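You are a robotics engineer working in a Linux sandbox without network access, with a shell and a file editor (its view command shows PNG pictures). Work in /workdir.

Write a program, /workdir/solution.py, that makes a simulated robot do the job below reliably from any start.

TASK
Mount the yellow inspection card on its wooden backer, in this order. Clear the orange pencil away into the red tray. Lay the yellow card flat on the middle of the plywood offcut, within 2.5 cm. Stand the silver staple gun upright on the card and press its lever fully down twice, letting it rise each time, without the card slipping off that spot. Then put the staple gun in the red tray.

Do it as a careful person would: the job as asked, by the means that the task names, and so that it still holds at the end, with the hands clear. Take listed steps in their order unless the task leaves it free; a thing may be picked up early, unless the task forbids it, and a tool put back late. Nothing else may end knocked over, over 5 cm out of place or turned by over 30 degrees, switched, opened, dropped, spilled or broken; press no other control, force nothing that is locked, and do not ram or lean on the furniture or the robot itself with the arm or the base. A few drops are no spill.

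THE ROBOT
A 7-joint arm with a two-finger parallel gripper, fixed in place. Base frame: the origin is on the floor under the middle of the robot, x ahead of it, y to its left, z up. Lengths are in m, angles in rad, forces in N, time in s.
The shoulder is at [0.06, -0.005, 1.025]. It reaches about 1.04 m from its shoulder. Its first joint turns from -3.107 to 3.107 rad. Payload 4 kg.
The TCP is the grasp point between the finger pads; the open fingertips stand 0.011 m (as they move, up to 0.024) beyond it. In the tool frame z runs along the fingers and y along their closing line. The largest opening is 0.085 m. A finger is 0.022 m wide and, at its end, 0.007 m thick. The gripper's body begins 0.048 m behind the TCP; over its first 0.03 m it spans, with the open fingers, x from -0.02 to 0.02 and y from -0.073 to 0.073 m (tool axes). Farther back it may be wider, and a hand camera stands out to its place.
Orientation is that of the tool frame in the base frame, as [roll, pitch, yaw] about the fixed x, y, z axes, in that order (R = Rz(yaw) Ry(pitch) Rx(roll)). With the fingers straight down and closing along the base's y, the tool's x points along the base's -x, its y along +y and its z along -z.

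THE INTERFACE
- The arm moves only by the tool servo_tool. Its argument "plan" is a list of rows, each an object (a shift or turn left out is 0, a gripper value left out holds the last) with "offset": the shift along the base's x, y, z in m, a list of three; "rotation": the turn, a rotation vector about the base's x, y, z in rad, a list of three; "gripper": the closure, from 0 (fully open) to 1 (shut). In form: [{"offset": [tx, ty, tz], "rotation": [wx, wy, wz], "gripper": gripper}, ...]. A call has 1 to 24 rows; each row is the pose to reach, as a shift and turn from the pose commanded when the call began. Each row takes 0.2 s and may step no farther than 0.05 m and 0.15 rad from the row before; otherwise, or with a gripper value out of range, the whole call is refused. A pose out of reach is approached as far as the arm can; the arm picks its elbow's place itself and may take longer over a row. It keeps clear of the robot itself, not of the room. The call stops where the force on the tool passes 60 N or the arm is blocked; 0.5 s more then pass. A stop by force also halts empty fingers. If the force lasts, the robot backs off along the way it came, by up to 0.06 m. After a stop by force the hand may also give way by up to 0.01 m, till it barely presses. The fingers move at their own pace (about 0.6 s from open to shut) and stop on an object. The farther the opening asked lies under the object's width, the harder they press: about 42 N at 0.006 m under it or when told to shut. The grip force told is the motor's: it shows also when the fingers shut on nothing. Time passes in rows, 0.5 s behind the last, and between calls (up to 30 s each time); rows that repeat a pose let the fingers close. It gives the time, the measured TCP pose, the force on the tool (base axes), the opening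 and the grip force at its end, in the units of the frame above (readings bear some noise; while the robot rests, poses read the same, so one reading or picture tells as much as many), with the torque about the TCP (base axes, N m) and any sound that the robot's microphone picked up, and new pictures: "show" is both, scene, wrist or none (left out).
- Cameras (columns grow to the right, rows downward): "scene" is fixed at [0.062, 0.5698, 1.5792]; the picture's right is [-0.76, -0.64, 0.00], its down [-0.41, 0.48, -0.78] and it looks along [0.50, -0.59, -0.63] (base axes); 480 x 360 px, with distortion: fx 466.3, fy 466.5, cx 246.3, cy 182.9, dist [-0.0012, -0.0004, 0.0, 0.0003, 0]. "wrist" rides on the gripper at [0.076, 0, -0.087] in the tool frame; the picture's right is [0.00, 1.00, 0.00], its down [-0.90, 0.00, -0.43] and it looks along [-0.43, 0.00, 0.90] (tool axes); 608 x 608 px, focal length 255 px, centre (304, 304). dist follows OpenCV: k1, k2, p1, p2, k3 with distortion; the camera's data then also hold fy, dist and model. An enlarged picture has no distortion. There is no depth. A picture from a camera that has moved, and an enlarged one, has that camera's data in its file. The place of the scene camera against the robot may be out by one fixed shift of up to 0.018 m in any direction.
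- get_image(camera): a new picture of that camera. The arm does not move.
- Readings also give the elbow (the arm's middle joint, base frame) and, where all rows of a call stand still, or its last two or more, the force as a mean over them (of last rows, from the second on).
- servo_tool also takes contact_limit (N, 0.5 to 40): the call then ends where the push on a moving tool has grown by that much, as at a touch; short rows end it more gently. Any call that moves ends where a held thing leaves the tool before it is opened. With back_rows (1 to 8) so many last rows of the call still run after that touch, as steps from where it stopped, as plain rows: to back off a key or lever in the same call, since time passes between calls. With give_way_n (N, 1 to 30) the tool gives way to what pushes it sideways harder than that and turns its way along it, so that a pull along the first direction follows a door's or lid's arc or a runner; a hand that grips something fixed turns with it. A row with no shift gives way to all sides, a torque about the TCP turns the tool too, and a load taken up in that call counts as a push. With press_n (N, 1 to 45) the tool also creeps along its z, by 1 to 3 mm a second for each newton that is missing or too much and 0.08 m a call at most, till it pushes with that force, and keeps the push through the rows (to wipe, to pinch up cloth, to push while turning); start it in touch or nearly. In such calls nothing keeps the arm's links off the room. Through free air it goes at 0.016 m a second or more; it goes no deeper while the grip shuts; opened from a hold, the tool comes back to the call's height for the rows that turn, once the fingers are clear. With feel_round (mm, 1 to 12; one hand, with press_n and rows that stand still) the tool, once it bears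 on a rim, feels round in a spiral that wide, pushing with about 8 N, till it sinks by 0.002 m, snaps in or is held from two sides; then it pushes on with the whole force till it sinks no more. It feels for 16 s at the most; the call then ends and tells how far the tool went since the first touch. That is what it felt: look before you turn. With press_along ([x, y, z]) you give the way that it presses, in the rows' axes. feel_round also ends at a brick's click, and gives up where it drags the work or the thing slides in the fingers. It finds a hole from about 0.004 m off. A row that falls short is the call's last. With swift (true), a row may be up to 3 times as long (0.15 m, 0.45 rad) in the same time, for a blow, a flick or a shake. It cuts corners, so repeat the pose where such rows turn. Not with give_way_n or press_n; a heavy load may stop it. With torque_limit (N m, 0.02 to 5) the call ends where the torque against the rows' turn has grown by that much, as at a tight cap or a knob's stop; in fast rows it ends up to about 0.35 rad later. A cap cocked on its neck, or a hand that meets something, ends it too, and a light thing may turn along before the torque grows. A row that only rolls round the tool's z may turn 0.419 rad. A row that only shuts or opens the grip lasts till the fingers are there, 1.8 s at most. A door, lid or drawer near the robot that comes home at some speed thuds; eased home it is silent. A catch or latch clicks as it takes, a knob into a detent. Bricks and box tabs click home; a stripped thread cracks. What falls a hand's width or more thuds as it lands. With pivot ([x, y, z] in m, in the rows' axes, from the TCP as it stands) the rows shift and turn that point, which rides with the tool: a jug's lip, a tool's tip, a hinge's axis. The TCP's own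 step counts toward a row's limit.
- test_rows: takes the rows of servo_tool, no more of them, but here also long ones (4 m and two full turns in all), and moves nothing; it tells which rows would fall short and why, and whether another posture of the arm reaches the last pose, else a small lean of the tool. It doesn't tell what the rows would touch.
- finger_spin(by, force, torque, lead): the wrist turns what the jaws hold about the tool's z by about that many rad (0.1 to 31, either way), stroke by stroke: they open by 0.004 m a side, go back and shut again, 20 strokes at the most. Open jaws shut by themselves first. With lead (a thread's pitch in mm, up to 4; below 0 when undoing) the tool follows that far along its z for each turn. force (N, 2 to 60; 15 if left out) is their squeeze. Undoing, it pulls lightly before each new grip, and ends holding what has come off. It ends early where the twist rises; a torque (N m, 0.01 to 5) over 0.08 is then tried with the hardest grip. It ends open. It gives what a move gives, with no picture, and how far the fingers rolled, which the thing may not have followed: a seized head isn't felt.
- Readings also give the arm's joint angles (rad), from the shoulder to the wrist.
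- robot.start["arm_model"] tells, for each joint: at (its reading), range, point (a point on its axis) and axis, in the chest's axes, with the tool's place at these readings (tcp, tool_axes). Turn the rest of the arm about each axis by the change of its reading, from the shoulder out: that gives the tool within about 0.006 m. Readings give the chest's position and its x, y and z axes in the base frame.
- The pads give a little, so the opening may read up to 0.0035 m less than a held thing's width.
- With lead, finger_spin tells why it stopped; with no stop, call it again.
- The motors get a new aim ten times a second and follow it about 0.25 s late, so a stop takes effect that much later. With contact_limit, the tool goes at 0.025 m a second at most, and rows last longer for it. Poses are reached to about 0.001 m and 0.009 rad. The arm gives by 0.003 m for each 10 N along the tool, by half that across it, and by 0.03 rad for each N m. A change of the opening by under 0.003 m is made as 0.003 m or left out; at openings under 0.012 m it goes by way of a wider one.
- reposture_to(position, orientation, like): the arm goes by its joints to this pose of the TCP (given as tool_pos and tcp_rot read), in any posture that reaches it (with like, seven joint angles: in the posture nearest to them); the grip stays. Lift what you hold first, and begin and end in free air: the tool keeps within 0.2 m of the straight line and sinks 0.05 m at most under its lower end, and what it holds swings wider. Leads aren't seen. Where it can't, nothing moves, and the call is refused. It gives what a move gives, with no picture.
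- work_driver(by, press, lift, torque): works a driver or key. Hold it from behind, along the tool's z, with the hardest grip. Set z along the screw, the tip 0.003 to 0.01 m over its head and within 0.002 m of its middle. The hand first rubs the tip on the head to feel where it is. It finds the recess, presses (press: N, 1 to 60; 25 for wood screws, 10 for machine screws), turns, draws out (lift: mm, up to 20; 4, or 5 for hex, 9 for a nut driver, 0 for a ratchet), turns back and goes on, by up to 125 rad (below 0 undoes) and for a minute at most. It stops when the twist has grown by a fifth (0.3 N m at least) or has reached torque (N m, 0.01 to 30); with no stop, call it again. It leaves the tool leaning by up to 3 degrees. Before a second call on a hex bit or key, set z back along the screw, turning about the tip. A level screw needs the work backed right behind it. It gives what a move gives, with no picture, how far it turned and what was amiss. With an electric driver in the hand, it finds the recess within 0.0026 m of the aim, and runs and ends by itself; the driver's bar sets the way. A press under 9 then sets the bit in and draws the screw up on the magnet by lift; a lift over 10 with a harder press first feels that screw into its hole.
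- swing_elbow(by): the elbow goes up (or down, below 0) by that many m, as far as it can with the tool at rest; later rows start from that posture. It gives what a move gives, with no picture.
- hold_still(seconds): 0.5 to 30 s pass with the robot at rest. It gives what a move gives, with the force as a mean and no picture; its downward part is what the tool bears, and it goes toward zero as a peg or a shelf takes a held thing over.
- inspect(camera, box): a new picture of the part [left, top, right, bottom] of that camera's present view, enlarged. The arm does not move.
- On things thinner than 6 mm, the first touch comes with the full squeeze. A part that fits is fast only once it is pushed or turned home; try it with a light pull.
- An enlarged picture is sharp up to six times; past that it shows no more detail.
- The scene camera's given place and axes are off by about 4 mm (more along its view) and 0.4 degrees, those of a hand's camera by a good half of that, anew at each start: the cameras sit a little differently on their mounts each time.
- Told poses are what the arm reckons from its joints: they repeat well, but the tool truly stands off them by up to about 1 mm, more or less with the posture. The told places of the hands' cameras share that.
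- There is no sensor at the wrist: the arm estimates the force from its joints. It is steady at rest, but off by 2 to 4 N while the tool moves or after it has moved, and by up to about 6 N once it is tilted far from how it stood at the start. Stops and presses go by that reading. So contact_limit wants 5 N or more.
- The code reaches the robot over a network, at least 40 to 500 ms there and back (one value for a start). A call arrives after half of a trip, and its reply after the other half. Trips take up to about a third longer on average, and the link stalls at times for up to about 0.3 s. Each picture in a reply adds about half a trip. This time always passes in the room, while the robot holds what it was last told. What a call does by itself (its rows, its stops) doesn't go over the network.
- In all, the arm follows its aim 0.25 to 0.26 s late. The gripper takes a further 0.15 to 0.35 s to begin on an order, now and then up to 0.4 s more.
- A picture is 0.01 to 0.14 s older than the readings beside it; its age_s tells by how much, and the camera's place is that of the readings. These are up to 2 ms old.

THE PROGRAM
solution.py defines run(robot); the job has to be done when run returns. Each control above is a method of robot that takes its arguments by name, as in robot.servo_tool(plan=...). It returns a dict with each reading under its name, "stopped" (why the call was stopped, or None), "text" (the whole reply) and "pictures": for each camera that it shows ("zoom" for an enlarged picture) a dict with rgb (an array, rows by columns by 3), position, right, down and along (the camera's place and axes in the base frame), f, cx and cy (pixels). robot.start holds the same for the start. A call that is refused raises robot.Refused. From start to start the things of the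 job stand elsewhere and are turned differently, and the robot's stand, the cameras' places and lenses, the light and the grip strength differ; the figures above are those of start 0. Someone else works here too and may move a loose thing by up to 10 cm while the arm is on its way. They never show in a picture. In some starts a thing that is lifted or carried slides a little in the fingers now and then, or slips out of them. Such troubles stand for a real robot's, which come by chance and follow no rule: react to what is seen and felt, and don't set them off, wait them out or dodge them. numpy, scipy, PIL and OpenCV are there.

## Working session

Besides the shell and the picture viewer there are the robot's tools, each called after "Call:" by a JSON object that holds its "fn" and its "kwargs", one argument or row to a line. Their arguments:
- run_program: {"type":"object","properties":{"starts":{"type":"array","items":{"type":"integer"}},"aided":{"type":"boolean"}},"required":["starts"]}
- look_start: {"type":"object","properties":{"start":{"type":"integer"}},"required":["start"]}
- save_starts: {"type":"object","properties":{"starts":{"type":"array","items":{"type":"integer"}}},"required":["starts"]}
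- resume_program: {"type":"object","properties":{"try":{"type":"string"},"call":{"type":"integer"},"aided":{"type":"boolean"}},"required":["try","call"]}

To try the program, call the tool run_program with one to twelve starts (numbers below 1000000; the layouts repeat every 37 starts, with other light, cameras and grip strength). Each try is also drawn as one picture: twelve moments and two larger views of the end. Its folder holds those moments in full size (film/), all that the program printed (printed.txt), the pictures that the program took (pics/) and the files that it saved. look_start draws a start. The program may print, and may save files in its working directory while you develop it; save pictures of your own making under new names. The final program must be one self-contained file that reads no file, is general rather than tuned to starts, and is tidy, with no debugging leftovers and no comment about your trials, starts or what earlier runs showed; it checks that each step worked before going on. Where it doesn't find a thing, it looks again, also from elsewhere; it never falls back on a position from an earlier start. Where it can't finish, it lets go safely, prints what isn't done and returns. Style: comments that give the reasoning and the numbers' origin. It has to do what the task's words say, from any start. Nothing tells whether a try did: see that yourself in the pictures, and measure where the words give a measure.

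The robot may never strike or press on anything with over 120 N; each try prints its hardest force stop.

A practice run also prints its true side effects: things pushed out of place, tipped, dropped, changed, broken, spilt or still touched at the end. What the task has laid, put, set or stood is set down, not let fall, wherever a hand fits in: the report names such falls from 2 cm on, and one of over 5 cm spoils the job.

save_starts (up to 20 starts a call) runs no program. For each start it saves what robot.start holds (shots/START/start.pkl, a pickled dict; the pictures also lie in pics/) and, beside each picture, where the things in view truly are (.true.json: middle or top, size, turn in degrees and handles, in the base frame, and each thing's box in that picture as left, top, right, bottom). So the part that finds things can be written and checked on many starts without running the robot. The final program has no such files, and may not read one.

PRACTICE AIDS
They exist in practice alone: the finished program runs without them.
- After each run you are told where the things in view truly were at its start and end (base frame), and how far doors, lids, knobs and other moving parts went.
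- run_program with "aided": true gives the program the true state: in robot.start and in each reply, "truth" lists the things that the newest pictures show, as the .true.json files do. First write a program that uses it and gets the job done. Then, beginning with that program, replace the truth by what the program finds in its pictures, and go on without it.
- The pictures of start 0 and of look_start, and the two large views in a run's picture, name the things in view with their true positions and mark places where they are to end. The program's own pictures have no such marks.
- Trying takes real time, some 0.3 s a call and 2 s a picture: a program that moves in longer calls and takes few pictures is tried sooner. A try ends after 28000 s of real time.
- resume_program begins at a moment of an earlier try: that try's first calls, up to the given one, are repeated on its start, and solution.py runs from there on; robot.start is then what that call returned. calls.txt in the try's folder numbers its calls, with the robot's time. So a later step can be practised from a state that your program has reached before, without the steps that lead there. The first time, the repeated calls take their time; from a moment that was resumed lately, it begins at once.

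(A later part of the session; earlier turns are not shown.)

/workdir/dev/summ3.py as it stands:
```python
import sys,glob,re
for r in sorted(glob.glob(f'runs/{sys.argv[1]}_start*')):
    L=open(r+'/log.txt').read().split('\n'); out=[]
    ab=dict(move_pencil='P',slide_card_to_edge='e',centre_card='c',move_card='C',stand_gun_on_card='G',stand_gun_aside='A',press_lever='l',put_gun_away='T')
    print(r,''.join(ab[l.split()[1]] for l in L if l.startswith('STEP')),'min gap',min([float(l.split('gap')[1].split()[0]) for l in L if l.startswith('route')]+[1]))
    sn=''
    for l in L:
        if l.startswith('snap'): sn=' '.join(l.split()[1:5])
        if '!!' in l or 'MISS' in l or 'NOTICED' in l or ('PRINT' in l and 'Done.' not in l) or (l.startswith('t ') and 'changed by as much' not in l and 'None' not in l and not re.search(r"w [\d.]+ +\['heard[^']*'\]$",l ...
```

Call:
{"fn": "run_program", "kwargs": {
  "starts": [200,201,202,203,204,205,206,207,208,209,210,211]
}}

```text
start 200: the program ran to its end; ended at 382 s after 188 calls; force stops 0; side effects: none; picture: runs/018_start200/film.png
truly, at the start (base frame, m): carpenter pencil middle [0.42, -0.031, 0.902], turned -90.0 degrees; punch list tray top [0.612, 0.284, 0.884], turned 175.0 degrees; inspection placard middle [0.658, -0.152, 0.881], turned 0.0 degrees; plywood offcut middle [0.42, -0.019, 0.889], turned -112.0 degrees; staple gun middle [0.603, -0.002, 0.93], turned 63.0 degrees; staple gun lever middle [0.598, -0.011, 1.003], turned to -0.0 degrees (shut 0.0, open 17.0); impact driver direction switch middle [0.744, 0.049, 1.126], turned to 0.0 degrees (shut 0.0, open 50.0); impact driver middle [0.748, 0.07, 1.028], turned 80.0 degrees; impact driver chuck middle [0.759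, 0.134, 1.088], turned to -0.0 degrees (shut 0.0, open 360.0); impact driver trigger middle [0.756, 0.116, 1.029], slid to -0.0 (shut 0.0, open 0.008)
truly, at the end (base frame, m): carpenter pencil middle [0.623, 0.253, 0.888], turned -5.0 degrees; inspection placard middle [0.429, -0.018, 0.899], turned 54.0 degrees; plywood offcut middle [0.422, -0.019, 0.889], turned -112.0 degrees; staple gun middle [0.613, 0.295, 0.934], turned -6.0 degrees; staple gun lever middle [0.603, 0.296, 1.007], turned to -0.0 degrees (shut 0.0, open 17.0); impact driver direction switch middle [0.744, 0.049, 1.126], turned to 0.0 degrees (shut 0.0, open 50.0); impact driver middle [0.748, 0.07, 1.028], turned 80.0 degrees; impact driver trigger middle [0.756, 0.116, 1.029], slid to -0.0 (shut 0.0, open 0.008); impact driver chuck middle [0.759, 0.134, 1.088], turned to -0.0 degrees (shut 0.0, open 360.0); battery pack middle [0.75, 0.083, 0.909], turned 80.0 degrees
truly, parts that move: staple gun lever turns from 0 (shut) to 17 (open) degrees: -0 at the start, -0 to 17 on the way, -0 at the end; impact driver direction switch turns from 0 (shut) to 50 (open) degrees: 0 at the start, 0 to 0 on the way, 0 at the end; impact driver chuck turns from 0 (shut) to 360 (open) degrees: -0 at the start, -0 to -0 on the way, -0 at the end; impact driver trigger slides from 0 (shut) to 8 (open) mm: -0 at the start, -0 to -0 on the way, -0 at the end; cordless drill chuck turns from 0 (shut) to 360 (open) degrees: 0 at the start, 0 to 0 on the way, 0 at the end; cordless drill direction switch turns from 0 (shut) to 50 (open) degrees: -0 at the start, -0 to -0 on the way, -0 at the end; battery pack release button turns from 0 (shut) to 14 (open) degrees: -0 at the start, -0 to -0 on the way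, -0 at the end; cordless drill trigger slides from 0 (shut) to 8 (open) mm: -0 at the start, -0 to -0 on the way, -0 at the end
Done.

start 201: the program ran to its end; ended at 435 s after 226 calls; force stops 0; side effects: none; picture: runs/018_start201/film.png
truly, at the start (base frame, m): carpenter pencil middle [0.42, -0.031, 0.902], turned -90.0 degrees; punch list tray top [0.59, 0.25, 0.884], turned 0.0 degrees; inspection placard middle [0.678, -0.147, 0.881], turned 0.0 degrees; plywood offcut middle [0.42, -0.019, 0.889], turned -112.0 degrees; staple gun middle [0.625, 0.055, 0.93], turned 119.0 degrees; staple gun lever middle [0.63, 0.046, 1.003], turned to -0.0 degrees (shut 0.0, open 17.0)
truly, at the end (base frame, m): carpenter pencil middle [0.602, 0.28, 0.888], turned 0.0 degrees; punch list tray top [0.59, 0.25, 0.884], turned 0.0 degrees; inspection placard middle [0.429, -0.018, 0.899], turned 46.0 degrees; plywood offcut middle [0.422, -0.019, 0.889], turned -112.0 degrees; staple gun middle [0.592, 0.229, 0.934], turned 180.0 degrees; staple gun lever middle [0.602, 0.229, 1.007], turned to -0.0 degrees (shut 0.0, open 17.0); impact driver direction switch middle [0.744, 0.049, 1.126], turned to 0.0 degrees (shut 0.0, open 50.0); impact driver middle [0.748, 0.07, 1.028], turned 80.0 degrees; impact driver chuck middle [0.759, 0.134, 1.088], turned to -0.0 degrees (shut 0.0, open 360.0); punch list tray middle [0.59, 0.25, 0.91], turned 0.0 degrees; battery pack middle [0.75, 0.083, 0.909], turned 80.0 degrees
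truly, parts that move: staple gun lever turns from 0 (shut) to 17 (open) degrees: -0 at the start, -0 to 17 on the way, -0 at the end; impact driver direction switch turns from 0 (shut) to 50 (open) degrees: 0 at the start, 0 to 0 on the way, 0 at the end; impact driver chuck turns from 0 (shut) to 360 (open) degrees: -0 at the start, -0 to -0 on the way, -0 at the end; cordless drill chuck turns from 0 (shut) to 360 (open) degrees: 0 at the start, 0 to 0 on the way, 0 at the end; impact driver trigger slides from 0 (shut) to 8 (open) mm: -0 at the start, -0 to -0 on the way, -0 at the end; cordless drill direction switch turns from 0 (shut) to 50 (open) degrees: -0 at the start, -0 to -0 on the way, -0 at the end; cordless drill trigger slides from 0 (shut) to 8 (open) mm: -0 at the start, -0 to -0 on the way, -0 at the end; battery pack release button turns from 0 (shut) to 14 (open) degrees: -0 at the start, -0 to -0 on the way, -0 at the end
Setback: the jaws shut to 0 mm, which is not the card. Looking again.
Done.

start 202: the program ran to its end; ended at 422 s after 196 calls; force stops 0; side effects: none; picture: runs/018_start202/film.png
truly, at the start (base frame, m): carpenter pencil middle [0.47, 0.019, 0.902], turned -90.0 degrees; punch list tray top [0.481, 0.336, 0.884], turned 1.0 degrees; inspection placard middle [0.754, -0.098, 0.881], turned 0.0 degrees; plywood offcut middle [0.47, 0.031, 0.889], turned -112.0 degrees; staple gun middle [0.62, 0.126, 0.93], turned -88.0 degrees; staple gun lever middle [0.62, 0.136, 1.003], turned to -0.0 degrees (shut 0.0, open 17.0); punch list tray middle [0.481, 0.336, 0.91], turned 1.0 degrees
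truly, at the end (base frame, m): carpenter pencil middle [0.491, 0.363, 0.888], turned 1.0 degrees; punch list tray top [0.481, 0.336, 0.884], turned 1.0 degrees; inspection placard middle [0.472, 0.031, 0.899], turned 53.0 degrees; plywood offcut middle [0.472, 0.031, 0.889], turned -113.0 degrees; staple gun middle [0.482, 0.306, 0.934], turned 1.0 degrees; staple gun lever middle [0.472, 0.306, 1.007], turned to -0.0 degrees (shut 0.0, open 17.0); punch list tray middle [0.481, 0.336, 0.91], turned 1.0 degrees; impact driver direction switch middle [0.794, 0.099, 1.126], turned to 0.0 degrees (shut 0.0, open 50.0); impact driver middle [0.798, 0.12, 1.028], turned 80.0 degrees; impact driver trigger middle [0.806, 0.166, 1.029], slid to -0.0 (shut 0.0, open 0.008); impact driver chuck middle [0.809, 0.184, 1.088], turned to -0.0 degrees (shut 0.0, open 360.0); battery pack middle [0.8, 0.133, 0.909], turned 80.0 degrees
truly, parts that move: staple gun lever turns from 0 (shut) to 17 (open) degrees: -0 at the start, -0 to 17 on the way, -0 at the end; impact driver direction switch turns from 0 (shut) to 50 (open) degrees: 0 at the start, 0 to 0 on the way, 0 at the end; cordless drill direction switch turns from 0 (shut) to 50 (open) degrees: -0 at the start, -0 to -0 on the way, -0 at the end; impact driver chuck turns from 0 (shut) to 360 (open) degrees: -0 at the start, -0 to -0 on the way, -0 at the end; cordless drill chuck turns from 0 (shut) to 360 (open) degrees: 0 at the start, 0 to 0 on the way, 0 at the end; impact driver trigger slides from 0 (shut) to 8 (open) mm: -0 at the start, -0 to -0 on the way, -0 at the end; battery pack release button turns from 0 (shut) to 14 (open) degrees: -0 at the start, -0 to -0 on the way, -0 at the end; cordless drill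 trigger slides from 0 (shut) to 8 (open) mm: -0 at the start, -0 to -0 on the way, -0 at the end
Done.

start 203: the program ran to its end; ended at 382 s after 189 calls; force stops 0; side effects: none; picture: runs/018_start203/film.png
truly, at the start (base frame, m): carpenter pencil middle [0.42, -0.031, 0.902], turned -90.0 degrees; punch list tray top [0.487, 0.282, 0.884], turned -175.0 degrees; inspection placard middle [0.749, -0.149, 0.881], turned 0.0 degrees; plywood offcut middle [0.42, -0.019, 0.889], turned -112.0 degrees; staple gun middle [0.6, -0.055, 0.93], turned 67.0 degrees; staple gun lever middle [0.596, -0.064, 1.003], turned to -0.0 degrees (shut 0.0, open 17.0)
truly, at the end (base frame, m): carpenter pencil middle [0.473, 0.309, 0.888], turned -174.0 degrees; punch list tray top [0.487, 0.282, 0.884], turned -175.0 degrees; inspection placard middle [0.428, -0.016, 0.899], turned 48.0 degrees; plywood offcut middle [0.422, -0.019, 0.889], turned -112.0 degrees; staple gun middle [0.489, 0.261, 0.934], turned -175.0 degrees; staple gun lever middle [0.499, 0.261, 1.007], turned to -0.0 degrees (shut 0.0, open 17.0); impact driver direction switch middle [0.744, 0.049, 1.126], turned to 0.0 degrees (shut 0.0, open 50.0); impact driver middle [0.748, 0.07, 1.028], turned 80.0 degrees; impact driver trigger middle [0.756, 0.116, 1.029], slid to -0.0 (shut 0.0, open 0.008); impact driver chuck middle [0.759, 0.134, 1.088], turned to -0.0 degrees (shut 0.0, open 360.0); punch list tray middle [0.487, 0.282, 0.91], turned -175.0 degrees; battery pack middle [0.75, 0.083, 0.909], turned 80.0 degrees
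truly, parts that move: staple gun lever turns from 0 (shut) to 17 (open) degrees: -0 at the start, -0 to 17 on the way, -0 at the end; impact driver direction switch turns from 0 (shut) to 50 (open) degrees: 0 at the start, 0 to 0 on the way, 0 at the end; impact driver chuck turns from 0 (shut) to 360 (open) degrees: -0 at the start, -0 to -0 on the way, -0 at the end; impact driver trigger slides from 0 (shut) to 8 (open) mm: -0 at the start, -0 to -0 on the way, -0 at the end; cordless drill chuck turns from 0 (shut) to 360 (open) degrees: 0 at the start, 0 to 0 on the way, 0 at the end; cordless drill direction switch turns from 0 (shut) to 50 (open) degrees: -0 at the start, -0 to -0 on the way, -0 at the end; battery pack release button turns from 0 (shut) to 14 (open) degrees: -0 at the start, -0 to -0 on the way, -0 at the end; cordless drill trigger slides from 0 (shut) to 8 (open) mm: -0 at the start, -0 to -0 on the way, -0 at the end
Done.

start 204: the program ran to its end; ended at 442 s after 234 calls; force stops 0; side effects: none; picture: runs/018_start204/film.png
truly, at the start (base frame, m): carpenter pencil middle [0.47, -0.081, 0.902], turned -90.0 degrees; punch list tray top [0.64, 0.2, 0.884], turned 0.0 degrees; inspection placard middle [0.77, -0.187, 0.881], turned 0.0 degrees; plywood offcut middle [0.47, -0.069, 0.889], turned -112.0 degrees; staple gun middle [0.657, -0.036, 0.93], turned -87.0 degrees; staple gun lever middle [0.656, -0.026, 1.003], turned to -0.0 degrees (shut 0.0, open 17.0); pipe wrench middle [0.545, 0.569, 1.095], turned -32.0 degrees; punch list tray middle [0.64, 0.2, 0.91], turned 0.0 degrees
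truly, at the end (base frame, m): punch list tray top [0.64, 0.2, 0.884], turned 0.0 degrees; inspection placard middle [0.472, -0.067, 0.899], turned 45.0 degrees; plywood offcut middle [0.472, -0.069, 0.889], turned -113.0 degrees; staple gun middle [0.638, 0.179, 0.934], turned 0.0 degrees; staple gun lever middle [0.628, 0.179, 1.007], turned to -0.0 degrees (shut 0.0, open 17.0); impact driver direction switch middle [0.794, -0.001, 1.126], turned to 0.0 degrees (shut 0.0, open 50.0); punch list tray middle [0.64, 0.2, 0.91], turned 0.0 degrees; impact driver middle [0.798, 0.02, 1.028], turned 80.0 degrees; impact driver trigger middle [0.806, 0.066, 1.029], slid to -0.0 (shut 0.0, open 0.008); impact driver chuck middle [0.809, 0.084, 1.088], turned to -0.0 degrees (shut 0.0, open 360.0); battery pack middle [0.8, 0.033, 0.909], turned 80.0 degrees
truly, parts that move: staple gun lever turns from 0 (shut) to 17 (open) degrees: -0 at the start, -0 to 17 on the way, -0 at the end; impact driver direction switch turns from 0 (shut) to 50 (open) degrees: 0 at the start, 0 to 0 on the way, 0 at the end; impact driver chuck turns from 0 (shut) to 360 (open) degrees: -0 at the start, -0 to -0 on the way, -0 at the end; cordless drill direction switch turns from 0 (shut) to 50 (open) degrees: -0 at the start, -0 to -0 on the way, -0 at the end; cordless drill chuck turns from 0 (shut) to 360 (open) degrees: 0 at the start, 0 to 0 on the way, 0 at the end; impact driver trigger slides from 0 (shut) to 8 (open) mm: -0 at the start, -0 to -0 on the way, -0 at the end; cordless drill trigger slides from 0 (shut) to 8 (open) mm: -0 at the start, -0 to -0 on the way, -0 at the end; battery pack release button turns from 0 (shut) to 14 (open) degrees: -0 at the start, -0 to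 -0 on the way, -0 at the end
Setback: the jaws shut to 0 mm, which is not the card. Looking again.
Done.

start 205: the program ran to its end; ended at 371 s after 199 calls; force stops 0; side effects: none; picture: runs/018_start205/film.png
truly, at the start (base frame, m): carpenter pencil middle [0.47, -0.031, 0.902], turned -90.0 degrees; punch list tray top [0.535, 0.268, 0.884], turned 168.0 degrees; inspection placard middle [0.817, -0.155, 0.881], turned 0.0 degrees; plywood offcut middle [0.47, -0.019, 0.889], turned -112.0 degrees; staple gun middle [0.626, -0.017, 0.93], turned -86.0 degrees; staple gun lever middle [0.625, -0.007, 1.003], turned to -0.0 degrees (shut 0.0, open 17.0); punch list tray middle [0.535, 0.268, 0.91], turned 168.0 degrees; pipe wrench middle [0.545, 0.619, 1.095], turned -32.0 degrees
truly, at the end (base frame, m): carpenter pencil middle [0.553, 0.295, 0.888], turned -12.0 degrees; punch list tray top [0.535, 0.268, 0.884], turned 168.0 degrees; inspection placard middle [0.47, -0.019, 0.899], turned 52.0 degrees; plywood offcut middle [0.472, -0.019, 0.889], turned -113.0 degrees; staple gun middle [0.533, 0.25, 0.934], turned -12.0 degrees; staple gun lever middle [0.523, 0.252, 1.007], turned to -0.0 degrees (shut 0.0, open 17.0); punch list tray middle [0.535, 0.268, 0.91], turned 168.0 degrees; impact driver direction switch middle [0.794, 0.049, 1.126], turned to 0.0 degrees (shut 0.0, open 50.0); impact driver middle [0.798, 0.07, 1.028], turned 80.0 degrees; impact driver chuck middle [0.809, 0.134, 1.088], turned to -0.0 degrees (shut 0.0, open 360.0); battery pack middle [0.8, 0.083, 0.909], turned 80.0 degrees; battery pack release button middle [0.81, 0.142, 0.921], turned to -0.0 degrees (shut 0.0, open 14.0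); cordless drill chuck middle [0.872, 0.071, 1.088], turned to 0.0 degrees (shut 0.0, open 360.0); cordless drill middle [0.902, -0.012, 1.028], turned 110.0 degrees; battery pack release button middle [0.878, 0.056, 0.921], turned to -0.0 degrees (shut 0.0, open 14.0); cordless drill direction switch middle [0.91, -0.033, 1.126], turned to -0.0 degrees (shut 0.0, open 50.0)
truly, parts that move: staple gun lever turns from 0 (shut) to 17 (open) degrees: -0 at the start, -0 to 17 on the way, -0 at the end; impact driver direction switch turns from 0 (shut) to 50 (open) degrees: 0 at the start, 0 to 0 on the way, 0 at the end; impact driver chuck turns from 0 (shut) to 360 (open) degrees: -0 at the start, -0 to -0 on the way, -0 at the end; cordless drill direction switch turns from 0 (shut) to 50 (open) degrees: -0 at the start, -0 to -0 on the way, -0 at the end; cordless drill chuck turns from 0 (shut) to 360 (open) degrees: 0 at the start, 0 to 0 on the way, 0 at the end; battery pack release button turns from 0 (shut) to 14 (open) degrees: -0 at the start, -0 to -0 on the way, -0 at the end; battery pack release button turns from 0 (shut) to 14 (open) degrees: -0 at the start, -0 to -0 on the way, -0 at the end; cordless drill trigger slides from 0 (shut) to 8 (open) mm: -0 at the start, -0 to -0 on the way, -0 at the end
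Done.

start 206: the program ran to its end; ended at 409 s after 195 calls; force stops 0; side effects: none; picture: runs/018_start206/film.png
truly, at the start (base frame, m): carpenter pencil middle [0.469, 0.08, 0.902], turned 180.0 degrees; punch list tray top [0.75, -0.09, 0.884], turned -90.0 degrees; inspection placard middle [0.361, -0.384, 0.881], turned -90.0 degrees; plywood offcut middle [0.481, 0.08, 0.889], turned 158.0 degrees; staple gun middle [0.53, -0.09, 0.93], turned 180.0 degrees; staple gun lever middle [0.54, -0.09, 1.003], turned to -0.0 degrees (shut 0.0, open 17.0); cordless drill direction switch middle [0.467, -0.36, 1.126], turned to -0.0 degrees (shut 0.0, open 50.0); impact driver direction switch middle [0.549, -0.244, 1.126], turned to 0.0 degrees (shut 0.0, open 50.0); cordless drill middle [0.488, -0.352, 1.028], turned 20.0 degrees; impact driver middle [0.57, -0.248, 1.028], turned -10.0 degrees; cordless drill chuck middle [0.571, -0.322, 1.088], turned to 0.0 degrees (shut 0.0, open 360.0); impact driver chuck middle [0.634, -0.259, 1.088], turned to -0.0 degrees (shut 0.0, open 360.0); impact driver trigger middle [0.616, -0.256, 1.029], slid to -0.0 (shut 0.0, open 0.008); battery pack middle [0.499, -0.348, 0.909], turned 20.0 degrees; battery pack middle [0.583, -0.25, 0.909], turned -10.0 degrees; battery pack release button middle [0.642, -0.261, 0.921], turned to -0.0 degrees (shut 0.0, open 14.0)
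truly, at the end (base frame, m): carpenter pencil middle [0.782, -0.078, 0.888], turned 90.0 degrees; inspection placard middle [0.483, 0.081, 0.899], turned -22.0 degrees; plywood offcut middle [0.482, 0.08, 0.889], turned 158.0 degrees; staple gun middle [0.731, -0.09, 0.934], turned 90.0 degrees; staple gun lever middle [0.731, -0.1, 1.007], turned to -0.0 degrees (shut 0.0, open 17.0); impact driver direction switch middle [0.549, -0.244, 1.126], turned to 0.0 degrees (shut 0.0, open 50.0); impact driver middle [0.57, -0.248, 1.028], turned -10.0 degrees; punch list tray middle [0.75, -0.09, 0.91], turned -90.0 degrees; impact driver trigger middle [0.616, -0.256, 1.029], slid to -0.0 (shut 0.0, open 0.008); impact driver chuck middle [0.634, -0.259, 1.088], turned to -0.0 degrees (shut 0.0, open 360.0)
truly, parts that move: staple gun lever turns from 0 (shut) to 17 (open) degrees: -0 at the start, -0 to 17 on the way, -0 at the end; cordless drill direction switch turns from 0 (shut) to 50 (open) degrees: -0 at the start, -0 to -0 on the way, -0 at the end; impact driver direction switch turns from 0 (shut) to 50 (open) degrees: 0 at the start, 0 to 0 on the way, 0 at the end; cordless drill chuck turns from 0 (shut) to 360 (open) degrees: 0 at the start, 0 to 0 on the way, 0 at the end; impact driver chuck turns from 0 (shut) to 360 (open) degrees: -0 at the start, -0 to -0 on the way, -0 at the end; impact driver trigger slides from 0 (shut) to 8 (open) mm: -0 at the start, -0 to -0 on the way, -0 at the end; battery pack release button turns from 0 (shut) to 14 (open) degrees: -0 at the start, -0 to -0 on the way, -0 at the end; cordless drill trigger slides from 0 (shut) to 8 (open) mm: -0 at the start, -0 to -0 on the way, -0 at the end
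Done.

start 207: the program ran to its end; ended at 509 s after 236 calls; force stops 0; side effects: none; picture: runs/018_start207/film.png
truly, at the start (base frame, m): carpenter pencil middle [0.42, -0.031, 0.902], turned -90.0 degrees; punch list tray top [0.581, 0.273, 0.884], turned -174.0 degrees; inspection placard middle [0.736, -0.136, 0.881], turned 0.0 degrees; plywood offcut middle [0.42, -0.019, 0.889], turned -112.0 degrees; staple gun middle [0.592, 0.011, 0.93], turned 88.0 degrees; staple gun lever middle [0.592, 0.001, 1.003], turned to -0.0 degrees (shut 0.0, open 17.0); impact driver direction switch middle [0.744, 0.049, 1.126], turned to 0.0 degrees (shut 0.0, open 50.0)
truly, at the end (base frame, m): carpenter pencil middle [0.589, 0.302, 0.888], turned 6.0 degrees; punch list tray top [0.581, 0.273, 0.884], turned -174.0 degrees; inspection placard middle [0.42, -0.017, 0.899], turned 53.0 degrees; plywood offcut middle [0.422, -0.019, 0.889], turned -112.0 degrees; staple gun middle [0.584, 0.242, 0.934], turned -174.0 degrees; staple gun lever middle [0.594, 0.243, 1.007], turned to -0.0 degrees (shut 0.0, open 17.0); impact driver direction switch middle [0.744, 0.049, 1.126], turned to 0.0 degrees (shut 0.0, open 50.0); impact driver middle [0.748, 0.07, 1.028], turned 80.0 degrees; impact driver trigger middle [0.756, 0.116, 1.029], slid to -0.0 (shut 0.0, open 0.008); impact driver chuck middle [0.759, 0.134, 1.088], turned to -0.0 degrees (shut 0.0, open 360.0); battery pack middle [0.75, 0.083, 0.909], turned 80.0 degrees
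truly, parts that move: staple gun lever turns from 0 (shut) to 17 (open) degrees: -0 at the start, -0 to 17 on the way, -0 at the end; impact driver direction switch turns from 0 (shut) to 50 (open) degrees: 0 at the start, 0 to 0 on the way, 0 at the end; impact driver chuck turns from 0 (shut) to 360 (open) degrees: -0 at the start, -0 to -0 on the way, -0 at the end; impact driver trigger slides from 0 (shut) to 8 (open) mm: -0 at the start, -0 to -0 on the way, -0 at the end; cordless drill chuck turns from 0 (shut) to 360 (open) degrees: 0 at the start, 0 to 0 on the way, 0 at the end; cordless drill direction switch turns from 0 (shut) to 50 (open) degrees: -0 at the start, -0 to -0 on the way, -0 at the end; battery pack release button turns from 0 (shut) to 14 (open) degrees: -0 at the start, -0 to -0 on the way, -0 at the end; cordless drill trigger slides from 0 (shut) to 8 (open) mm: -0 at the start, -0 to -0 on the way, -0 at the end
Setback: the hand met something (stopped in row 12: the force on the tool changed by as much as was asked; the commanded pose now lies on the row's line, as far along as the tool got). Looking again.
Done.

start 208: the program ran to its end; ended at 288 s after 134 calls; force stops 0; side effects: none; picture: runs/018_start208/film.png
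truly, at the start (base frame, m): carpenter pencil middle [0.47, -0.081, 0.902], turned -90.0 degrees; punch list tray top [0.709, 0.241, 0.884], turned 179.0 degrees; inspection placard middle [0.81, -0.196, 0.881], turned 0.0 degrees; plywood offcut middle [0.47, -0.069, 0.889], turned -112.0 degrees; staple gun middle [0.621, -0.038, 0.93], turned 103.0 degrees; staple gun lever middle [0.623, -0.048, 1.003], turned to -0.0 degrees (shut 0.0, open 17.0); pipe wrench middle [0.545, 0.569, 1.095], turned -32.0 degrees; punch list tray middle [0.709, 0.241, 0.91], turned 179.0 degrees
truly, at the end (base frame, m): carpenter pencil middle [0.47, -0.081, 0.902], turned -90.0 degrees; inspection placard middle [0.81, -0.196, 0.881], turned 0.0 degrees; plywood offcut middle [0.47, -0.069, 0.889], turned -112.0 degrees; staple gun middle [0.621, -0.038, 0.93], turned 103.0 degrees; staple gun lever middle [0.623, -0.048, 1.003], turned to -0.0 degrees (shut 0.0, open 17.0); impact driver direction switch middle [0.794, -0.001, 1.126], turned to 0.0 degrees (shut 0.0, open 50.0); impact driver middle [0.798, 0.02, 1.028], turned 80.0 degrees; impact driver trigger middle [0.806, 0.066, 1.029], slid to -0.0 (shut 0.0, open 0.008); impact driver chuck middle [0.809, 0.084, 1.088], turned to -0.0 degrees (shut 0.0, open 360.0); battery pack middle [0.8, 0.033, 0.909], turned 80.0 degrees
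truly, parts that move: staple gun lever turns from 0 (shut) to 17 (open) degrees: -0 at the start, -0 to -0 on the way, -0 at the end; impact driver direction switch turns from 0 (shut) to 50 (open) degrees: 0 at the start, 0 to 0 on the way, 0 at the end; impact driver chuck turns from 0 (shut) to 360 (open) degrees: -0 at the start, -0 to -0 on the way, -0 at the end; cordless drill direction switch turns from 0 (shut) to 50 (open) degrees: -0 at the start, -0 to -0 on the way, -0 at the end; cordless drill chuck turns from 0 (shut) to 360 (open) degrees: 0 at the start, 0 to 0 on the way, 0 at the end; impact driver trigger slides from 0 (shut) to 8 (open) mm: -0 at the start, -0 to -0 on the way, -0 at the end; cordless drill trigger slides from 0 (shut) to 8 (open) mm: -0 at the start, -0 to -0 on the way, -0 at the end; battery pack release button turns from 0 (shut) to 14 (open) degrees: -0 at the start, -0 to -0 on the way, -0 at the end
Setback: the fingers did not come down beside the pencil. Looking again.
Setback: the fingers did not come down beside the pencil. Looking again.
Setback: the fingers did not come down beside the pencil. Looking again.
Setback: the fingers did not come down beside the pencil. Looking again.
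Setback: the fingers did not come down beside the pencil. Looking again.
Setback: the fingers did not come down beside the pencil. Looking again.
Not done: putting the pencil in the tray, nor what follows it.

start 209: the program ran to its end; ended at 372 s after 188 calls; force stops 0; side effects: none; picture: runs/018_start209/film.png
truly, at the start (base frame, m): carpenter pencil middle [0.47, -0.031, 0.902], turned -90.0 degrees; punch list tray top [0.574, 0.237, 0.884], turned 0.0 degrees; inspection placard middle [0.781, -0.145, 0.881], turned 0.0 degrees; plywood offcut middle [0.47, -0.019, 0.889], turned -112.0 degrees; staple gun middle [0.613, -0.002, 0.93], turned -81.0 degrees; staple gun lever middle [0.611, 0.008, 1.003], turned to -0.0 degrees (shut 0.0, open 17.0)
truly, at the end (base frame, m): carpenter pencil middle [0.586, 0.264, 0.888], turned -1.0 degrees; punch list tray top [0.574, 0.237, 0.884], turned 0.0 degrees; inspection placard middle [0.481, -0.018, 0.899], turned 54.0 degrees; plywood offcut middle [0.472, -0.019, 0.889], turned -112.0 degrees; staple gun middle [0.573, 0.205, 0.934], turned 0.0 degrees; staple gun lever middle [0.563, 0.205, 1.007], turned to -0.0 degrees (shut 0.0, open 17.0); punch list tray middle [0.574, 0.237, 0.91], turned 0.0 degrees; impact driver direction switch middle [0.794, 0.049, 1.126], turned to 0.0 degrees (shut 0.0, open 50.0); impact driver middle [0.798, 0.07, 1.028], turned 80.0 degrees; impact driver chuck middle [0.809, 0.134, 1.088], turned to -0.0 degrees (shut 0.0, open 360.0); battery pack middle [0.8, 0.083, 0.909], turned 80.0 degrees; cordless drill chuck middle [0.872, 0.071, 1.088], turned to 0.0 degrees (shut 0.0, open 360.0); cordless drill trigger middle [0.887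, 0.031, 1.029], slid to -0.0 (shut 0.0, open 0.008)
truly, parts that move: staple gun lever turns from 0 (shut) to 17 (open) degrees: -0 at the start, -0 to 17 on the way, -0 at the end; impact driver direction switch turns from 0 (shut) to 50 (open) degrees: 0 at the start, 0 to 0 on the way, 0 at the end; impact driver chuck turns from 0 (shut) to 360 (open) degrees: -0 at the start, -0 to -0 on the way, -0 at the end; impact driver trigger slides from 0 (shut) to 8 (open) mm: -0 at the start, -0 to -0 on the way, -0 at the end; cordless drill chuck turns from 0 (shut) to 360 (open) degrees: 0 at the start, 0 to 0 on the way, 0 at the end; cordless drill direction switch turns from 0 (shut) to 50 (open) degrees: -0 at the start, -0 to -0 on the way, -0 at the end; cordless drill trigger slides from 0 (shut) to 8 (open) mm: -0 at the start, -0 to -0 on the way, -0 at the end; battery pack release button turns from 0 (shut) to 14 (open) degrees: -0 at the start, -0 to -0 on the way, -0 at the end
Done.

start 210: the program ran to its end; ended at 418 s after 187 calls; force stops 0; side effects: none; picture: runs/018_start210/film.png
truly, at the start (base frame, m): carpenter pencil middle [0.42, -0.031, 0.902], turned -90.0 degrees; punch list tray top [0.592, 0.28, 0.884], turned -15.0 degrees; inspection placard middle [0.707, -0.083, 0.881], turned 0.0 degrees; plywood offcut middle [0.42, -0.019, 0.889], turned -112.0 degrees; staple gun middle [0.59, 0.03, 0.93], turned -90.0 degrees; staple gun lever middle [0.59, 0.04, 1.003], turned to -0.0 degrees (shut 0.0, open 17.0); punch list tray middle [0.592, 0.28, 0.91], turned -15.0 degrees; impact driver direction switch middle [0.744, 0.049, 1.126], turned to 0.0 degrees (shut 0.0, open 50.0); impact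 driver chuck middle [0.759, 0.134, 1.088], turned to -0.0 degrees (shut 0.0, open 360.0)
truly, at the end (base frame, m): carpenter pencil middle [0.595, 0.248, 0.888], turned -15.0 degrees; inspection placard middle [0.426, -0.012, 0.899], turned 46.0 degrees; plywood offcut middle [0.422, -0.019, 0.889], turned -113.0 degrees; staple gun middle [0.594, 0.3, 0.934], turned -16.0 degrees; staple gun lever middle [0.584, 0.303, 1.007], turned to -0.0 degrees (shut 0.0, open 17.0); impact driver direction switch middle [0.744, 0.049, 1.126], turned to 0.0 degrees (shut 0.0, open 50.0); impact driver middle [0.748, 0.07, 1.028], turned 80.0 degrees; impact driver trigger middle [0.756, 0.116, 1.029], slid to -0.0 (shut 0.0, open 0.008); impact driver chuck middle [0.759, 0.134, 1.088], turned to -0.0 degrees (shut 0.0, open 360.0); punch list tray middle [0.592, 0.28, 0.91], turned -15.0 degrees; battery pack middle [0.75, 0.083, 0.909], turned 80.0 degrees
truly, parts that move: staple gun lever turns from 0 (shut) to 17 (open) degrees: -0 at the start, -0 to 17 on the way, -0 at the end; impact driver direction switch turns from 0 (shut) to 50 (open) degrees: 0 at the start, 0 to 0 on the way, 0 at the end; impact driver chuck turns from 0 (shut) to 360 (open) degrees: -0 at the start, -0 to -0 on the way, -0 at the end; impact driver trigger slides from 0 (shut) to 8 (open) mm: -0 at the start, -0 to -0 on the way, -0 at the end; cordless drill chuck turns from 0 (shut) to 360 (open) degrees: 0 at the start, 0 to 0 on the way, 0 at the end; cordless drill direction switch turns from 0 (shut) to 50 (open) degrees: -0 at the start, -0 to -0 on the way, -0 at the end; cordless drill trigger slides from 0 (shut) to 8 (open) mm: -0 at the start, -0 to -0 on the way, -0 at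 the end; battery pack release button turns from 0 (shut) to 14 (open) degrees: -0 at the start, -0 to -0 on the way, -0 at the end
Done.

start 211: the program ran to its end; ended at 372 s after 185 calls; force stops 0; side effects: none; picture: runs/018_start211/film.png
truly, at the start (base frame, m): carpenter pencil middle [0.42, 0.019, 0.902], turned -90.0 degrees; punch list tray top [0.513, 0.306, 0.884], turned -175.0 degrees; inspection placard middle [0.775, -0.107, 0.881], turned 0.0 degrees; plywood offcut middle [0.42, 0.031, 0.889], turned -112.0 degrees; staple gun middle [0.59, 0.08, 0.93], turned -90.0 degrees; staple gun lever middle [0.59, 0.09, 1.003], turned to -0.0 degrees (shut 0.0, open 17.0); punch list tray middle [0.513, 0.306, 0.91], turned -175.0 degrees
truly, at the end (base frame, m): carpenter pencil middle [0.522, 0.335, 0.888], turned 4.0 degrees; punch list tray top [0.513, 0.306, 0.884], turned -175.0 degrees; inspection placard middle [0.428, 0.028, 0.899], turned 61.0 degrees; plywood offcut middle [0.422, 0.031, 0.889], turned -112.0 degrees; staple gun middle [0.513, 0.283, 0.934], turned 5.0 degrees; staple gun lever middle [0.503, 0.282, 1.007], turned to -0.0 degrees (shut 0.0, open 17.0); punch list tray middle [0.513, 0.306, 0.91], turned -175.0 degrees; impact driver direction switch middle [0.744, 0.099, 1.126], turned to 0.0 degrees (shut 0.0, open 50.0); impact driver middle [0.748, 0.12, 1.028], turned 80.0 degrees; impact driver trigger middle [0.756, 0.166, 1.029], slid to -0.0 (shut 0.0, open 0.008); impact driver chuck middle [0.759, 0.184, 1.088], turned to -0.0 degrees (shut 0.0, open 360.0); battery pack middle [0.75, 0.133, 0.909], turned 80.0 degrees; battery pack release button middle [0.76, 0.192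, 0.921], turned to -0.0 degrees (shut 0.0, open 14.0); cordless drill chuck middle [0.822, 0.121, 1.088], turned to 0.0 degrees (shut 0.0, open 360.0)
truly, parts that move: staple gun lever turns from 0 (shut) to 17 (open) degrees: -0 at the start, -0 to 17 on the way, -0 at the end; impact driver direction switch turns from 0 (shut) to 50 (open) degrees: 0 at the start, 0 to 0 on the way, 0 at the end; impact driver chuck turns from 0 (shut) to 360 (open) degrees: -0 at the start, -0 to -0 on the way, -0 at the end; impact driver trigger slides from 0 (shut) to 8 (open) mm: -0 at the start, -0 to -0 on the way, -0 at the end; cordless drill direction switch turns from 0 (shut) to 50 (open) degrees: -0 at the start, -0 to -0 on the way, -0 at the end; cordless drill chuck turns from 0 (shut) to 360 (open) degrees: 0 at the start, 0 to 0 on the way, 0 at the end; battery pack release button turns from 0 (shut) to 14 (open) degrees: -0 at the start, -0 to -0 on the way, -0 at the end; cordless drill trigger slides from 0 (shut) to 8 (open) mm: -0 at the start, -0 to -0 on the way, -0 at the end
Done.
```

```bash
cd /workdir; python3 dev/summ3.py 018; grep -v '^route' runs/018_start208/log.txt | cut -c1-200 | head -60
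```

```text
runs/018_start200 PeCGllT min gap 0.0104
     | reposture False [ 1.85 -0.43  1.25  1.44  0.42  1.83  2.63] -> [ 1.85 -0.43  1.25  1.44  0.42  1.83  2.63]
    22 t 198.8 locate | card ok [ 0.4287 -0.0203  0.8979] 53 share 0.93 n 104 doubt 0.9 moved 17 !! edge 179
    27 t 225.0 stand_gun_on_card/move_gun/carry | card MISS [ 0.4287 -0.0203  0.8979] 53 share 0.00 n 0 doubt 45.0
runs/018_start201 PeCeCGllT min gap 0.0114
    19 t 145.5 locate | PRINT Setback: the jaws shut to 0 mm, which is not the card. Looking again.
    21 t 175.7 locate | card ok [ 0.6995 -0.127   0.8813] -1 share 0.95 n 107 doubt 0.8 moved 59 !! edge 73
    29 t 265.8 locate | card ok [ 0.4287 -0.0164  0.8993] 46 share 0.94 n 105 doubt 0.8 moved 19 !! edge 186
runs/018_start202 PeCcGllT min gap 0.0184
runs/018_start203 PeCGllT min gap 0.0143
    22 t 208.6 locate | card ok [ 0.4257 -0.019   0.8987] 48 share 0.94 n 106 doubt 0.8 moved 18 !! edge 183
    27 t 234.6 stand_gun_on_card/move_gun/carry | card MISS [ 0.4257 -0.019   0.8987] 48 share 0.00 n 0 doubt 45.0
runs/018_start204 PeCeCcGllT min gap 0.0151
    19 t 140.4 locate | PRINT Setback: the jaws shut to 0 mm, which is not the card. Looking again.
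    21 t 168.6 locate | card ok [ 0.7746 -0.1778  0.8802] -0 share 0.95 n 107 doubt 0.9 moved 77 !! edge 72
    29 t 253.6 locate | card ok [ 0.4802 -0.0662  0.8982] 45 share 0.92 n 103 doubt 0.9 moved 16 !! edge 183
    36 t 304.4 stand_gun_on_card/move_gun/carry | card MISS [ 0.47   -0.0662  0.8983] 45 share 0.62 n 8 doubt 8.8
runs/018_start205 PeCcGllT min gap 0.0138
runs/018_start206 PeCGllT min gap -1.0
    4 t 37.1 survey | t 39.8 [ 0.2917 -0.2315  1.1585] F [-0.7  0.5  0.9] w 0.085  ["out of reach, approached as far as the arm can: row 2 (row 2: the arm would meet the robot's body; short by
    22 t 225.8 locate | card ok [0.4874 0.0841 0.8986] 158 share 0.95 n 107 doubt 0.8 moved 31 !! edge 188
    27 t 252.3 stand_gun_on_card/move_gun/carry | card MISS [0.4874 0.0841 0.8986] 158 share 0.00 n 0 doubt 45.0
    42 t 398.1 locate | pencil MISS [ 0.8043 -0.1665  0.8846] -85 share 0.44 n 56 doubt 3.4
runs/018_start207 PeCcGllTT min gap 0.0124
    29 t 274.2 stand_gun_on_card/move_gun/carry | card MISS [ 0.4215 -0.017   0.8989] 53 share 0.39 n 3 doubt 13.2
    41 t 401.5 put_gun_away/move_gun/carry | PRINT Setback: the hand met something (stopped in row 12: the force on the tool changed by as much as was asked; the commanded pose now lies on the row's line, as far alo
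runs/018_start208 PPPPPP min gap 0.0353
    9 t 49.5 _w/move_pencil/hover_over | PRINT Setback: the fingers did not come down beside the pencil. Looking again.
    13 t 91.0 _w/move_pencil/hover_over | PRINT Setback: the fingers did not come down beside the pencil. Looking again.
    17 t 130.4 _w/move_pencil/hover_over | PRINT Setback: the fingers did not come down beside the pencil. Looking again.
    21 t 171.4 _w/move_pencil/hover_over | PRINT Setback: the fingers did not come down beside the pencil. Looking again.
    25 t 210.5 _w/move_pencil/hover_over | PRINT Setback: the fingers did not come down beside the pencil. Looking again.
    29 t 250.2 _w/move_pencil/hover_over | PRINT Setback: the fingers did not come down beside the pencil. Looking again.
    32 t 287.6 locate | PRINT Not done: putting the pencil in the tray, nor what follows it.
runs/018_start209 PeCGllT min gap 0.0186
    22 t 203.7 locate | card ok [ 0.4773 -0.0217  0.8978] 54 share 0.93 n 105 doubt 0.9 moved 18 !! edge 177
runs/018_start210 PeCGllT min gap 0.0138
    22 t 220.9 locate | card ok [ 0.4261 -0.0128  0.8976] 46 share 0.94 n 105 doubt 0.8 moved 20 !! edge 186
    27 t 248.3 stand_gun_on_card/move_gun/carry | card MISS [ 0.4252 -0.0128  0.8976] 47 share 0.59 n 7 doubt 8.9
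runs/018_start211 PeCGllT min gap 0.0185
    22 t 198.7 locate | card ok [0.4274 0.0256 0.8983] 61 share 0.93 n 105 doubt 0.8 moved 17 !! edge 178
    27 t 223.6 stand_gun_on_card/move_gun/carry | card MISS [0.4274 0.0256 0.8983] 61 share 0.00 n 0 doubt 45.0
reposture True [ 0.05  0.26 -0.79  1.19  0.19  1.76  2.36] -> [ 0.53 -0.18 -0.05  1.4  -0.02  1.42  0.02]
snap 1 t 7.5 survey () w 0.0851
reposture True [ 0.53 -0.18 -0.05  1.4  -0.02  1.42  0.02] -> [ 0.01 -0.18  0.02  1.4  -0.    1.42  0.01]
snap 2 t 10.4 survey () w 0.0851
reposture True [ 0.01 -0.18  0.02  1.4  -0.    1.42  0.01] -> [-0.56 -0.18  0.03  1.4   0.01  1.42 -0.01]
snap 3 t 13.1 survey () w 0.0851
   tray ok [0.7095 0.2435 0.8719] -1 share 0.78 n 215 doubt 1.3
   plywood ok [ 0.4729 -0.0671  0.8719] 68 share 0.90 n 246 doubt 1.1
   card ok [ 0.8149 -0.1958  0.8719] 0 share 0.87 n 218 doubt 1.8 edge 53
   pencil ok [ 0.4731 -0.0677  0.8899] 90 share 0.96 n 283 doubt 1.7
   gun ok [ 0.6237 -0.036   0.8719] 104 share 0.93 n 338 doubt 1.1
search missing []
snap 4 t 23.8 survey () w 0.0851
snap 5 t 27.7 survey () w 0.0851
snap 6 t 32.1 survey () w 0.0851
snap 7 t 38.0 locate ('tray',) w 0.0851
   tray ok [0.7097 0.2417 0.8719] -1 share 0.94 n 106 doubt 0.7 moved 2
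snap 8 t 44.8 locate ('pencil',) w 0.0851
   pencil ok [ 0.4702 -0.0684  0.8899] 90 share 0.94 n 116 doubt 1.4 moved 3
STEP move_pencil t 44.8
snap 9 t 49.5 _w/move_pencil/hover_over ('pencil',) w 0.0851
   pencil ok [ 0.4708 -0.0702  0.8899] 90 share 0.93 n 121 doubt 1.1 moved 2
t 61.7 [ 0.4706 -0.0701  0.9194] F [ 0.4 -0.4  1.2] w 0.0451 stopped in row 9: the force on the tool changed by as much as was aske []
PRINT Setback: the fingers did not come down beside the pencil. Looking again.
snap 10 t 71.2 locate ('pencil',) w 0.0851
   pencil ok [ 0.4703 -0.0687  0.8899] 90 share 0.94 n 116 doubt 1.3 moved 2
snap 11 t 79.2 locate ('tray',) w 0.0851
   tray ok [0.7093 0.2416 0.8719] -1 share 0.94 n 106 doubt 0.7 moved 0
snap 12 t 86.1 locate ('pencil',) w 0.0851
   pencil ok [ 0.4704 -0.0678  0.8899] 90 share 0.94 n 116 doubt 1.4 moved 1
STEP move_pencil t 86.1
elbow off 0.0625 -> 0.0582 tcp moved 0.0009 dt 1.1 [ 0.33  0.32  0.68  1.62 -0.21  1.28 -1.19]
snap 13 t 91.0 _w/move_pencil/hover_over ('pencil',) w 0.0851
   pencil ok [ 0.4707 -0.067   0.8899] 90 share 0.92 n 114 doubt 1.2 moved 1
t 102.9 [ 0.4708 -0.0669  0.9193] F [-0.6 -1.1  2.1] w 0.0451 stopped in row 9: the force on the tool changed by as much as was aske []
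PRINT Setback: the fingers did not come down beside the pencil. Looking again.
snap 14 t 112.8 locate ('pencil',) w 0.0851
   pencil ok [ 0.4712 -0.0679  0.8899] 90 share 0.94 n 116 doubt 1.3 moved 1
snap 15 t 118.8 locate ('tray',) w 0.0851
   tray ok [0.7096 0.2415 0.8719] -1 share 0.94 n 106 doubt 0.7 moved 0
snap 16 t 125.7 locate ('pencil',) w 0.0851
   pencil ok [ 0.4699 -0.0682  0.8899] 90 share 0.94 n 116 doubt 1.4 moved 1
STEP move_pencil t 125.7
snap 17 t 130.4 _w/move_pencil/hover_over ('pencil',) w 0.0851
   pencil ok [ 0.4709 -0.0701  0.8899] 90 share 0.92 n 120 doubt 1.2 moved 2
t 142.8 [ 0.4708 -0.0704  0.9195] F [ 1.  -0.8  1.5] w 0.0451 stopped in row 10: the force on the tool changed by as much as was ask []
PRINT Setback: the fingers did not come down beside the pencil. Looking again.
snap 18 t 152.3 locate ('pencil',) w 0.0851
   pencil ok [ 0.4704 -0.0689  0.8899] 90 share 0.94 n 116 doubt 1.3 moved 1
snap 19 t 160.1 locate ('tray',) w 0.0851
   tray ok [0.7096 0.2413 0.8719] -1 share 0.94 n 106 doubt 0.7 moved 0
snap 20 t 166.8 locate ('pencil',) w 0.0851
   pencil ok [ 0.4701 -0.0686  0.8899] 90 share 0.94 n 116 doubt 1.4 moved 0
STEP move_pencil t 166.8
snap 21 t 171.4 _w/move_pencil/hover_over ('pencil',) w 0.0851
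   pencil ok [ 0.4711 -0.0701  0.8899] 90 share 0.94 n 122 doubt 1.0 moved 2
t 183.5 [ 0.4708 -0.0702  0.9194] F [ 0.8 -0.7  1.3] w 0.0451 stopped in row 9: the force on the tool changed by as much as was aske []
PRINT Setback: the fingers did not come down beside the pencil. Looking again.
snap 22 t 192.9 locate ('pencil',) w 0.0851
   pencil ok [ 0.4709 -0.0688  0.8899] 90 share 0.94 n 117 doubt 1.3 moved 1
```

```bash
cd /workdir; echo 207; sed -n '/STEP put_gun_away/,$p' runs/018_start207/log.txt | cut -c1-190 | head -42; echo 206; sed -n '/search missing/,/STEP/p' runs/018_start206/log.txt | cut -c1-260; grep -n 'gap -1' -B2 -A3 runs/018_start206/log.txt | cut -c1-160; echo 200;  sed -n '/search missing/,/STEP/p' runs/018_start200/log.txt | cut -c1-200; grep -h 'set down dz' runs/018*/log.txt | awk '{printf "%s/%s ", $4, $6}'; echo; for r in runs/018*; do grep -m1 'tray ok' $r/log.txt | awk '{printf "%s ", $5}'; done
```

```text
207
STEP put_gun_away t 372.2
route [ 0.4209 -0.0255  1.0848] cost 0.2142 gap 0.0485 n 8 cpu 0.0
snap 38 t 377.4 put_gun_away/move_gun/hover_over ('gun',) w 0.0853
   gun ok [ 0.4174 -0.0345  0.9019] 68 share 0.89 n 112 doubt 0.8 moved 2
extra 39 before_gun
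extra 40 shut_gun
route [0.5694 0.2495 1.0478] cost 0.858 gap 0.0183 n 22 cpu 0.1
elbow off 0.0876 -> 0.0446 tcp moved 0.0006 dt 1.8 [ 0.3   0.59 -0.34  1.08  0.24  1.42  2.63]
snap 41 t 401.5 put_gun_away/move_gun/carry ('tray',) w 0.034
   tray ok [0.5817 0.2714 0.8809] 5 share 0.88 n 58 doubt 0.7 moved 3
route [0.5733 0.2404 1.0478] cost 0.6549 gap 0.018 n 4 cpu 0.2
t 408.3 [0.5737 0.241  1.0029] F [-2.2  0.2 -9.8] w 0.034 stopped in row 12: the force on the tool changed by as much as was ask []
PRINT Setback: the hand met something (stopped in row 12: the force on the tool changed by as much as was asked; the commanded pose now lies on the row's line, as far along as the tool got).
route [ 0.4216 -0.0238  1.0154] cost 0.7789 gap 0.0237 n 23 cpu 0.2
t 420.1 [ 0.4218 -0.0243  0.9908] F [-2.8 -0.5 -7. ] w 0.034 stopped in row 12: the force on the tool changed by as much as was ask []
set down dz 0.0004 w 0.034
extra 42 down_gun
route [ 0.3786 -0.0894  1.1677] cost 0.2199 gap 0.0329 n 8 cpu 0.0
snap 43 t 429.6 locate ('gun', 'card') w 0.0853
   card ok [ 0.4187 -0.0203  0.8989] 53 share 0.90 n 69 doubt 1.3 moved 2 edge 179
   gun ok [ 0.4172 -0.0361  0.9019] 67 share 0.93 n 117 doubt 0.8 moved 1
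route [0.5457 0.2149 1.1867] cost 0.4471 gap 0.0732 n 20 cpu 0.0
snap 44 t 437.3 locate ('tray', 'pencil') w 0.0853
   tray ok [0.5786 0.2705 0.8809] 5 share 0.93 n 106 doubt 0.9 moved 3
   pencil ok [0.5736 0.2979 0.8849] 185 share 0.92 n 118 doubt 1.9 moved 0
route [ 0.3781 -0.0905  1.1677] cost 0.4477 gap 0.0749 n 20 cpu 0.0
snap 45 t 444.5 locate ('gun', 'card') w 0.0853
   card ok [ 0.4187 -0.0205  0.8989] 53 share 0.90 n 70 doubt 1.3 moved 0 edge 179
   gun ok [ 0.4173 -0.0364  0.9019] 67 share 0.93 n 116 doubt 0.8 moved 0
STEP put_gun_away t 444.5
route [ 0.4216 -0.026   1.0848] cost 0.2135 gap 0.0485 n 8 cpu 0.0
snap 46 t 450.1 put_gun_away/move_gun/hover_over ('gun',) w 0.0853
   gun ok [ 0.4181 -0.0347  0.9019] 67 share 0.89 n 111 doubt 0.8 moved 2
route [ 0.4224 -0.0243  1.0848] cost 0.1021 gap 0.0483 n 4 cpu 0.0
extra 47 before_gun
extra 48 shut_gun
route [0.5692 0.2495 1.0478] cost 0.857 gap 0.0182 n 21 cpu 0.2
snap 49 t 473.2 put_gun_away/move_gun/carry ('tray',) w 0.034
   tray ok [0.5815 0.2715 0.8809] 5 share 0.88 n 58 doubt 0.7 moved 3
route [0.5731 0.2405 1.0478] cost 0.7033 gap 0.017 n 4 cpu 0.1
t 483.1 [0.5738 0.2401 0.9738] F [-0.9 -1.7 -8.3] w 0.034 stopped in row 12: the force on the tool changed by as much as was ask []
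set down dz 0.001 w 0.034
206
search missing []
route [ 0.2915 -0.2246  1.1449] cost 0.8644 gap 0.0263 n 41 cpu 0.2
elbow off 0.0827 -> 0.0783 tcp moved 0.0012 dt 1.2 [ 0.26 -0.21  0.75  1.08 -0.16  1.5   1.1 ]
elbow off 0.2375 -> 0.0697 tcp moved 0.0001 dt 2.7 [-0.81 -0.31  0.35  1.81 -0.61  1.21  1.9 ]
elbow off 0.0895 -> 0.0897 tcp moved 0.0005 dt 1.1 [-0.86 -0.33  0.46  2.1  -0.69  1.09  2.19]
snap 4 t 37.1 survey () w 0.085
route [ 0.2928 -0.2744  1.2493] cost 0.2156 gap 0.025 n 8 cpu 0.1
t 39.8 [ 0.2917 -0.2315  1.1585] F [-0.7  0.5  0.9] w 0.085  ["out of reach, approached as far as the arm can: row 2 (row 2: the arm would meet the robot's body; short by 0.014 m and 0.087 rad)"]
reposture True [-0.88 -0.3   0.44  2.01 -0.66  1.16  2.06] -> [-1.21 -0.01  0.2   1.42 -0.64  1.7   1.38]
snap 5 t 44.2 survey () w 0.085
route [ 0.3868 -0.2098  1.2825] cost 0.219 gap 0.0819 n 12 cpu 0.0
snap 6 t 49.1 survey () w 0.085
route [ 0.6053 -0.1058  1.1593] cost 0.371 gap 0.037 n 16 cpu 0.0
snap 7 t 55.5 locate ('tray',) w 0.085
   tray ok [ 0.7528 -0.0908  0.8843] 90 share 0.92 n 104 doubt 1.0 moved 2
route [0.4324 0.0345 1.1081] cost 0.328 gap 0.0481 n 12 cpu 0.0
snap 8 t 60.2 locate ('pencil',) w 0.085
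   pencil ok [0.4846 0.0798 0.9023] 0 share 0.94 n 117 doubt 1.3 moved 2
STEP move_pencil t 60.2
67-   card ok [ 0.3191 -0.3862  0.8806] 90 share 0.94 n 106 doubt 0.8 moved 0 edge 17
68-STEP move_card t 178.1
69:route [ 0.2011 -0.3775  0.9341] cost 13.9373 gap -1.0 n 44 cpu 0.6
70-route [ 0.2011 -0.3775  0.9341] cost 0.3081 gap 0.0233 n 12 cpu 0.1
71-extra 20 before_card
72-extra 21 shut_card
200
search missing []
route [ 0.6149 -0.1405  1.1449] cost 0.5487 gap 0.056 n 24 cpu 0.0
snap 4 t 27.3 survey () w 0.0853
route [ 0.5766 -0.0901  1.2568] cost 0.2292 gap 0.1069 n 8 cpu 0.0
snap 5 t 31.0 survey () w 0.0853
route [0.5802 0.0595 1.2741] cost 0.2502 gap 0.0461 n 12 cpu 0.0
snap 6 t 36.4 survey () w 0.0853
route [0.578  0.2287 1.1249] cost 0.3262 gap 0.0567 n 12 cpu 0.0
snap 7 t 41.0 locate ('tray',) w 0.0853
   tray ok [0.6132 0.2849 0.8791] 175 share 0.93 n 105 doubt 0.7 moved 1
route [ 0.3854 -0.0752  1.1029] cost 0.4605 gap 0.0564 n 20 cpu 0.0
snap 8 t 48.7 locate ('pencil',) w 0.0853
   pencil ok [ 0.421  -0.0175  0.8971] 90 share 0.95 n 117 doubt 1.3 moved 2
STEP move_pencil t 48.7
-0.0005/0.0139 0.0001/0.0347 0.0009/0.0341 0.0001/0.014 0.0022/0.0388 0.0004/0.034 -0.0003/0.014 0.0009/0.0336 0.0006/0.0344 -0.0003/0.014 0.0002/0.0347 0.0005/0.0335 -0.0002/0.014 0.0003/0.0339 0.0005/0.0339 -0.0004/0.0139 0.0005/0.0336 0.0006/0.0345 -0.0013/0.014 -0.0001/0.0351 0.0005/0.0339 0.0001/0.014 0.0009/0.0332 0.0004/0.034 0.001/0.034 -0.0003/0.014 0.0011/0.0331 0.0005/0.034 -0.0004/0.0141 0.0002/0.0344 0.0003/0.0353 -0.0004/0.0139 0.0002/0.0336 0.0008/0.034 
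0.8791] 0.8824] 0.8758] 0.8831] 0.8789] 0.8794] -0.0917 0.8876] 0.8719] 0.8822] 0.8763] 0.8833] 
```

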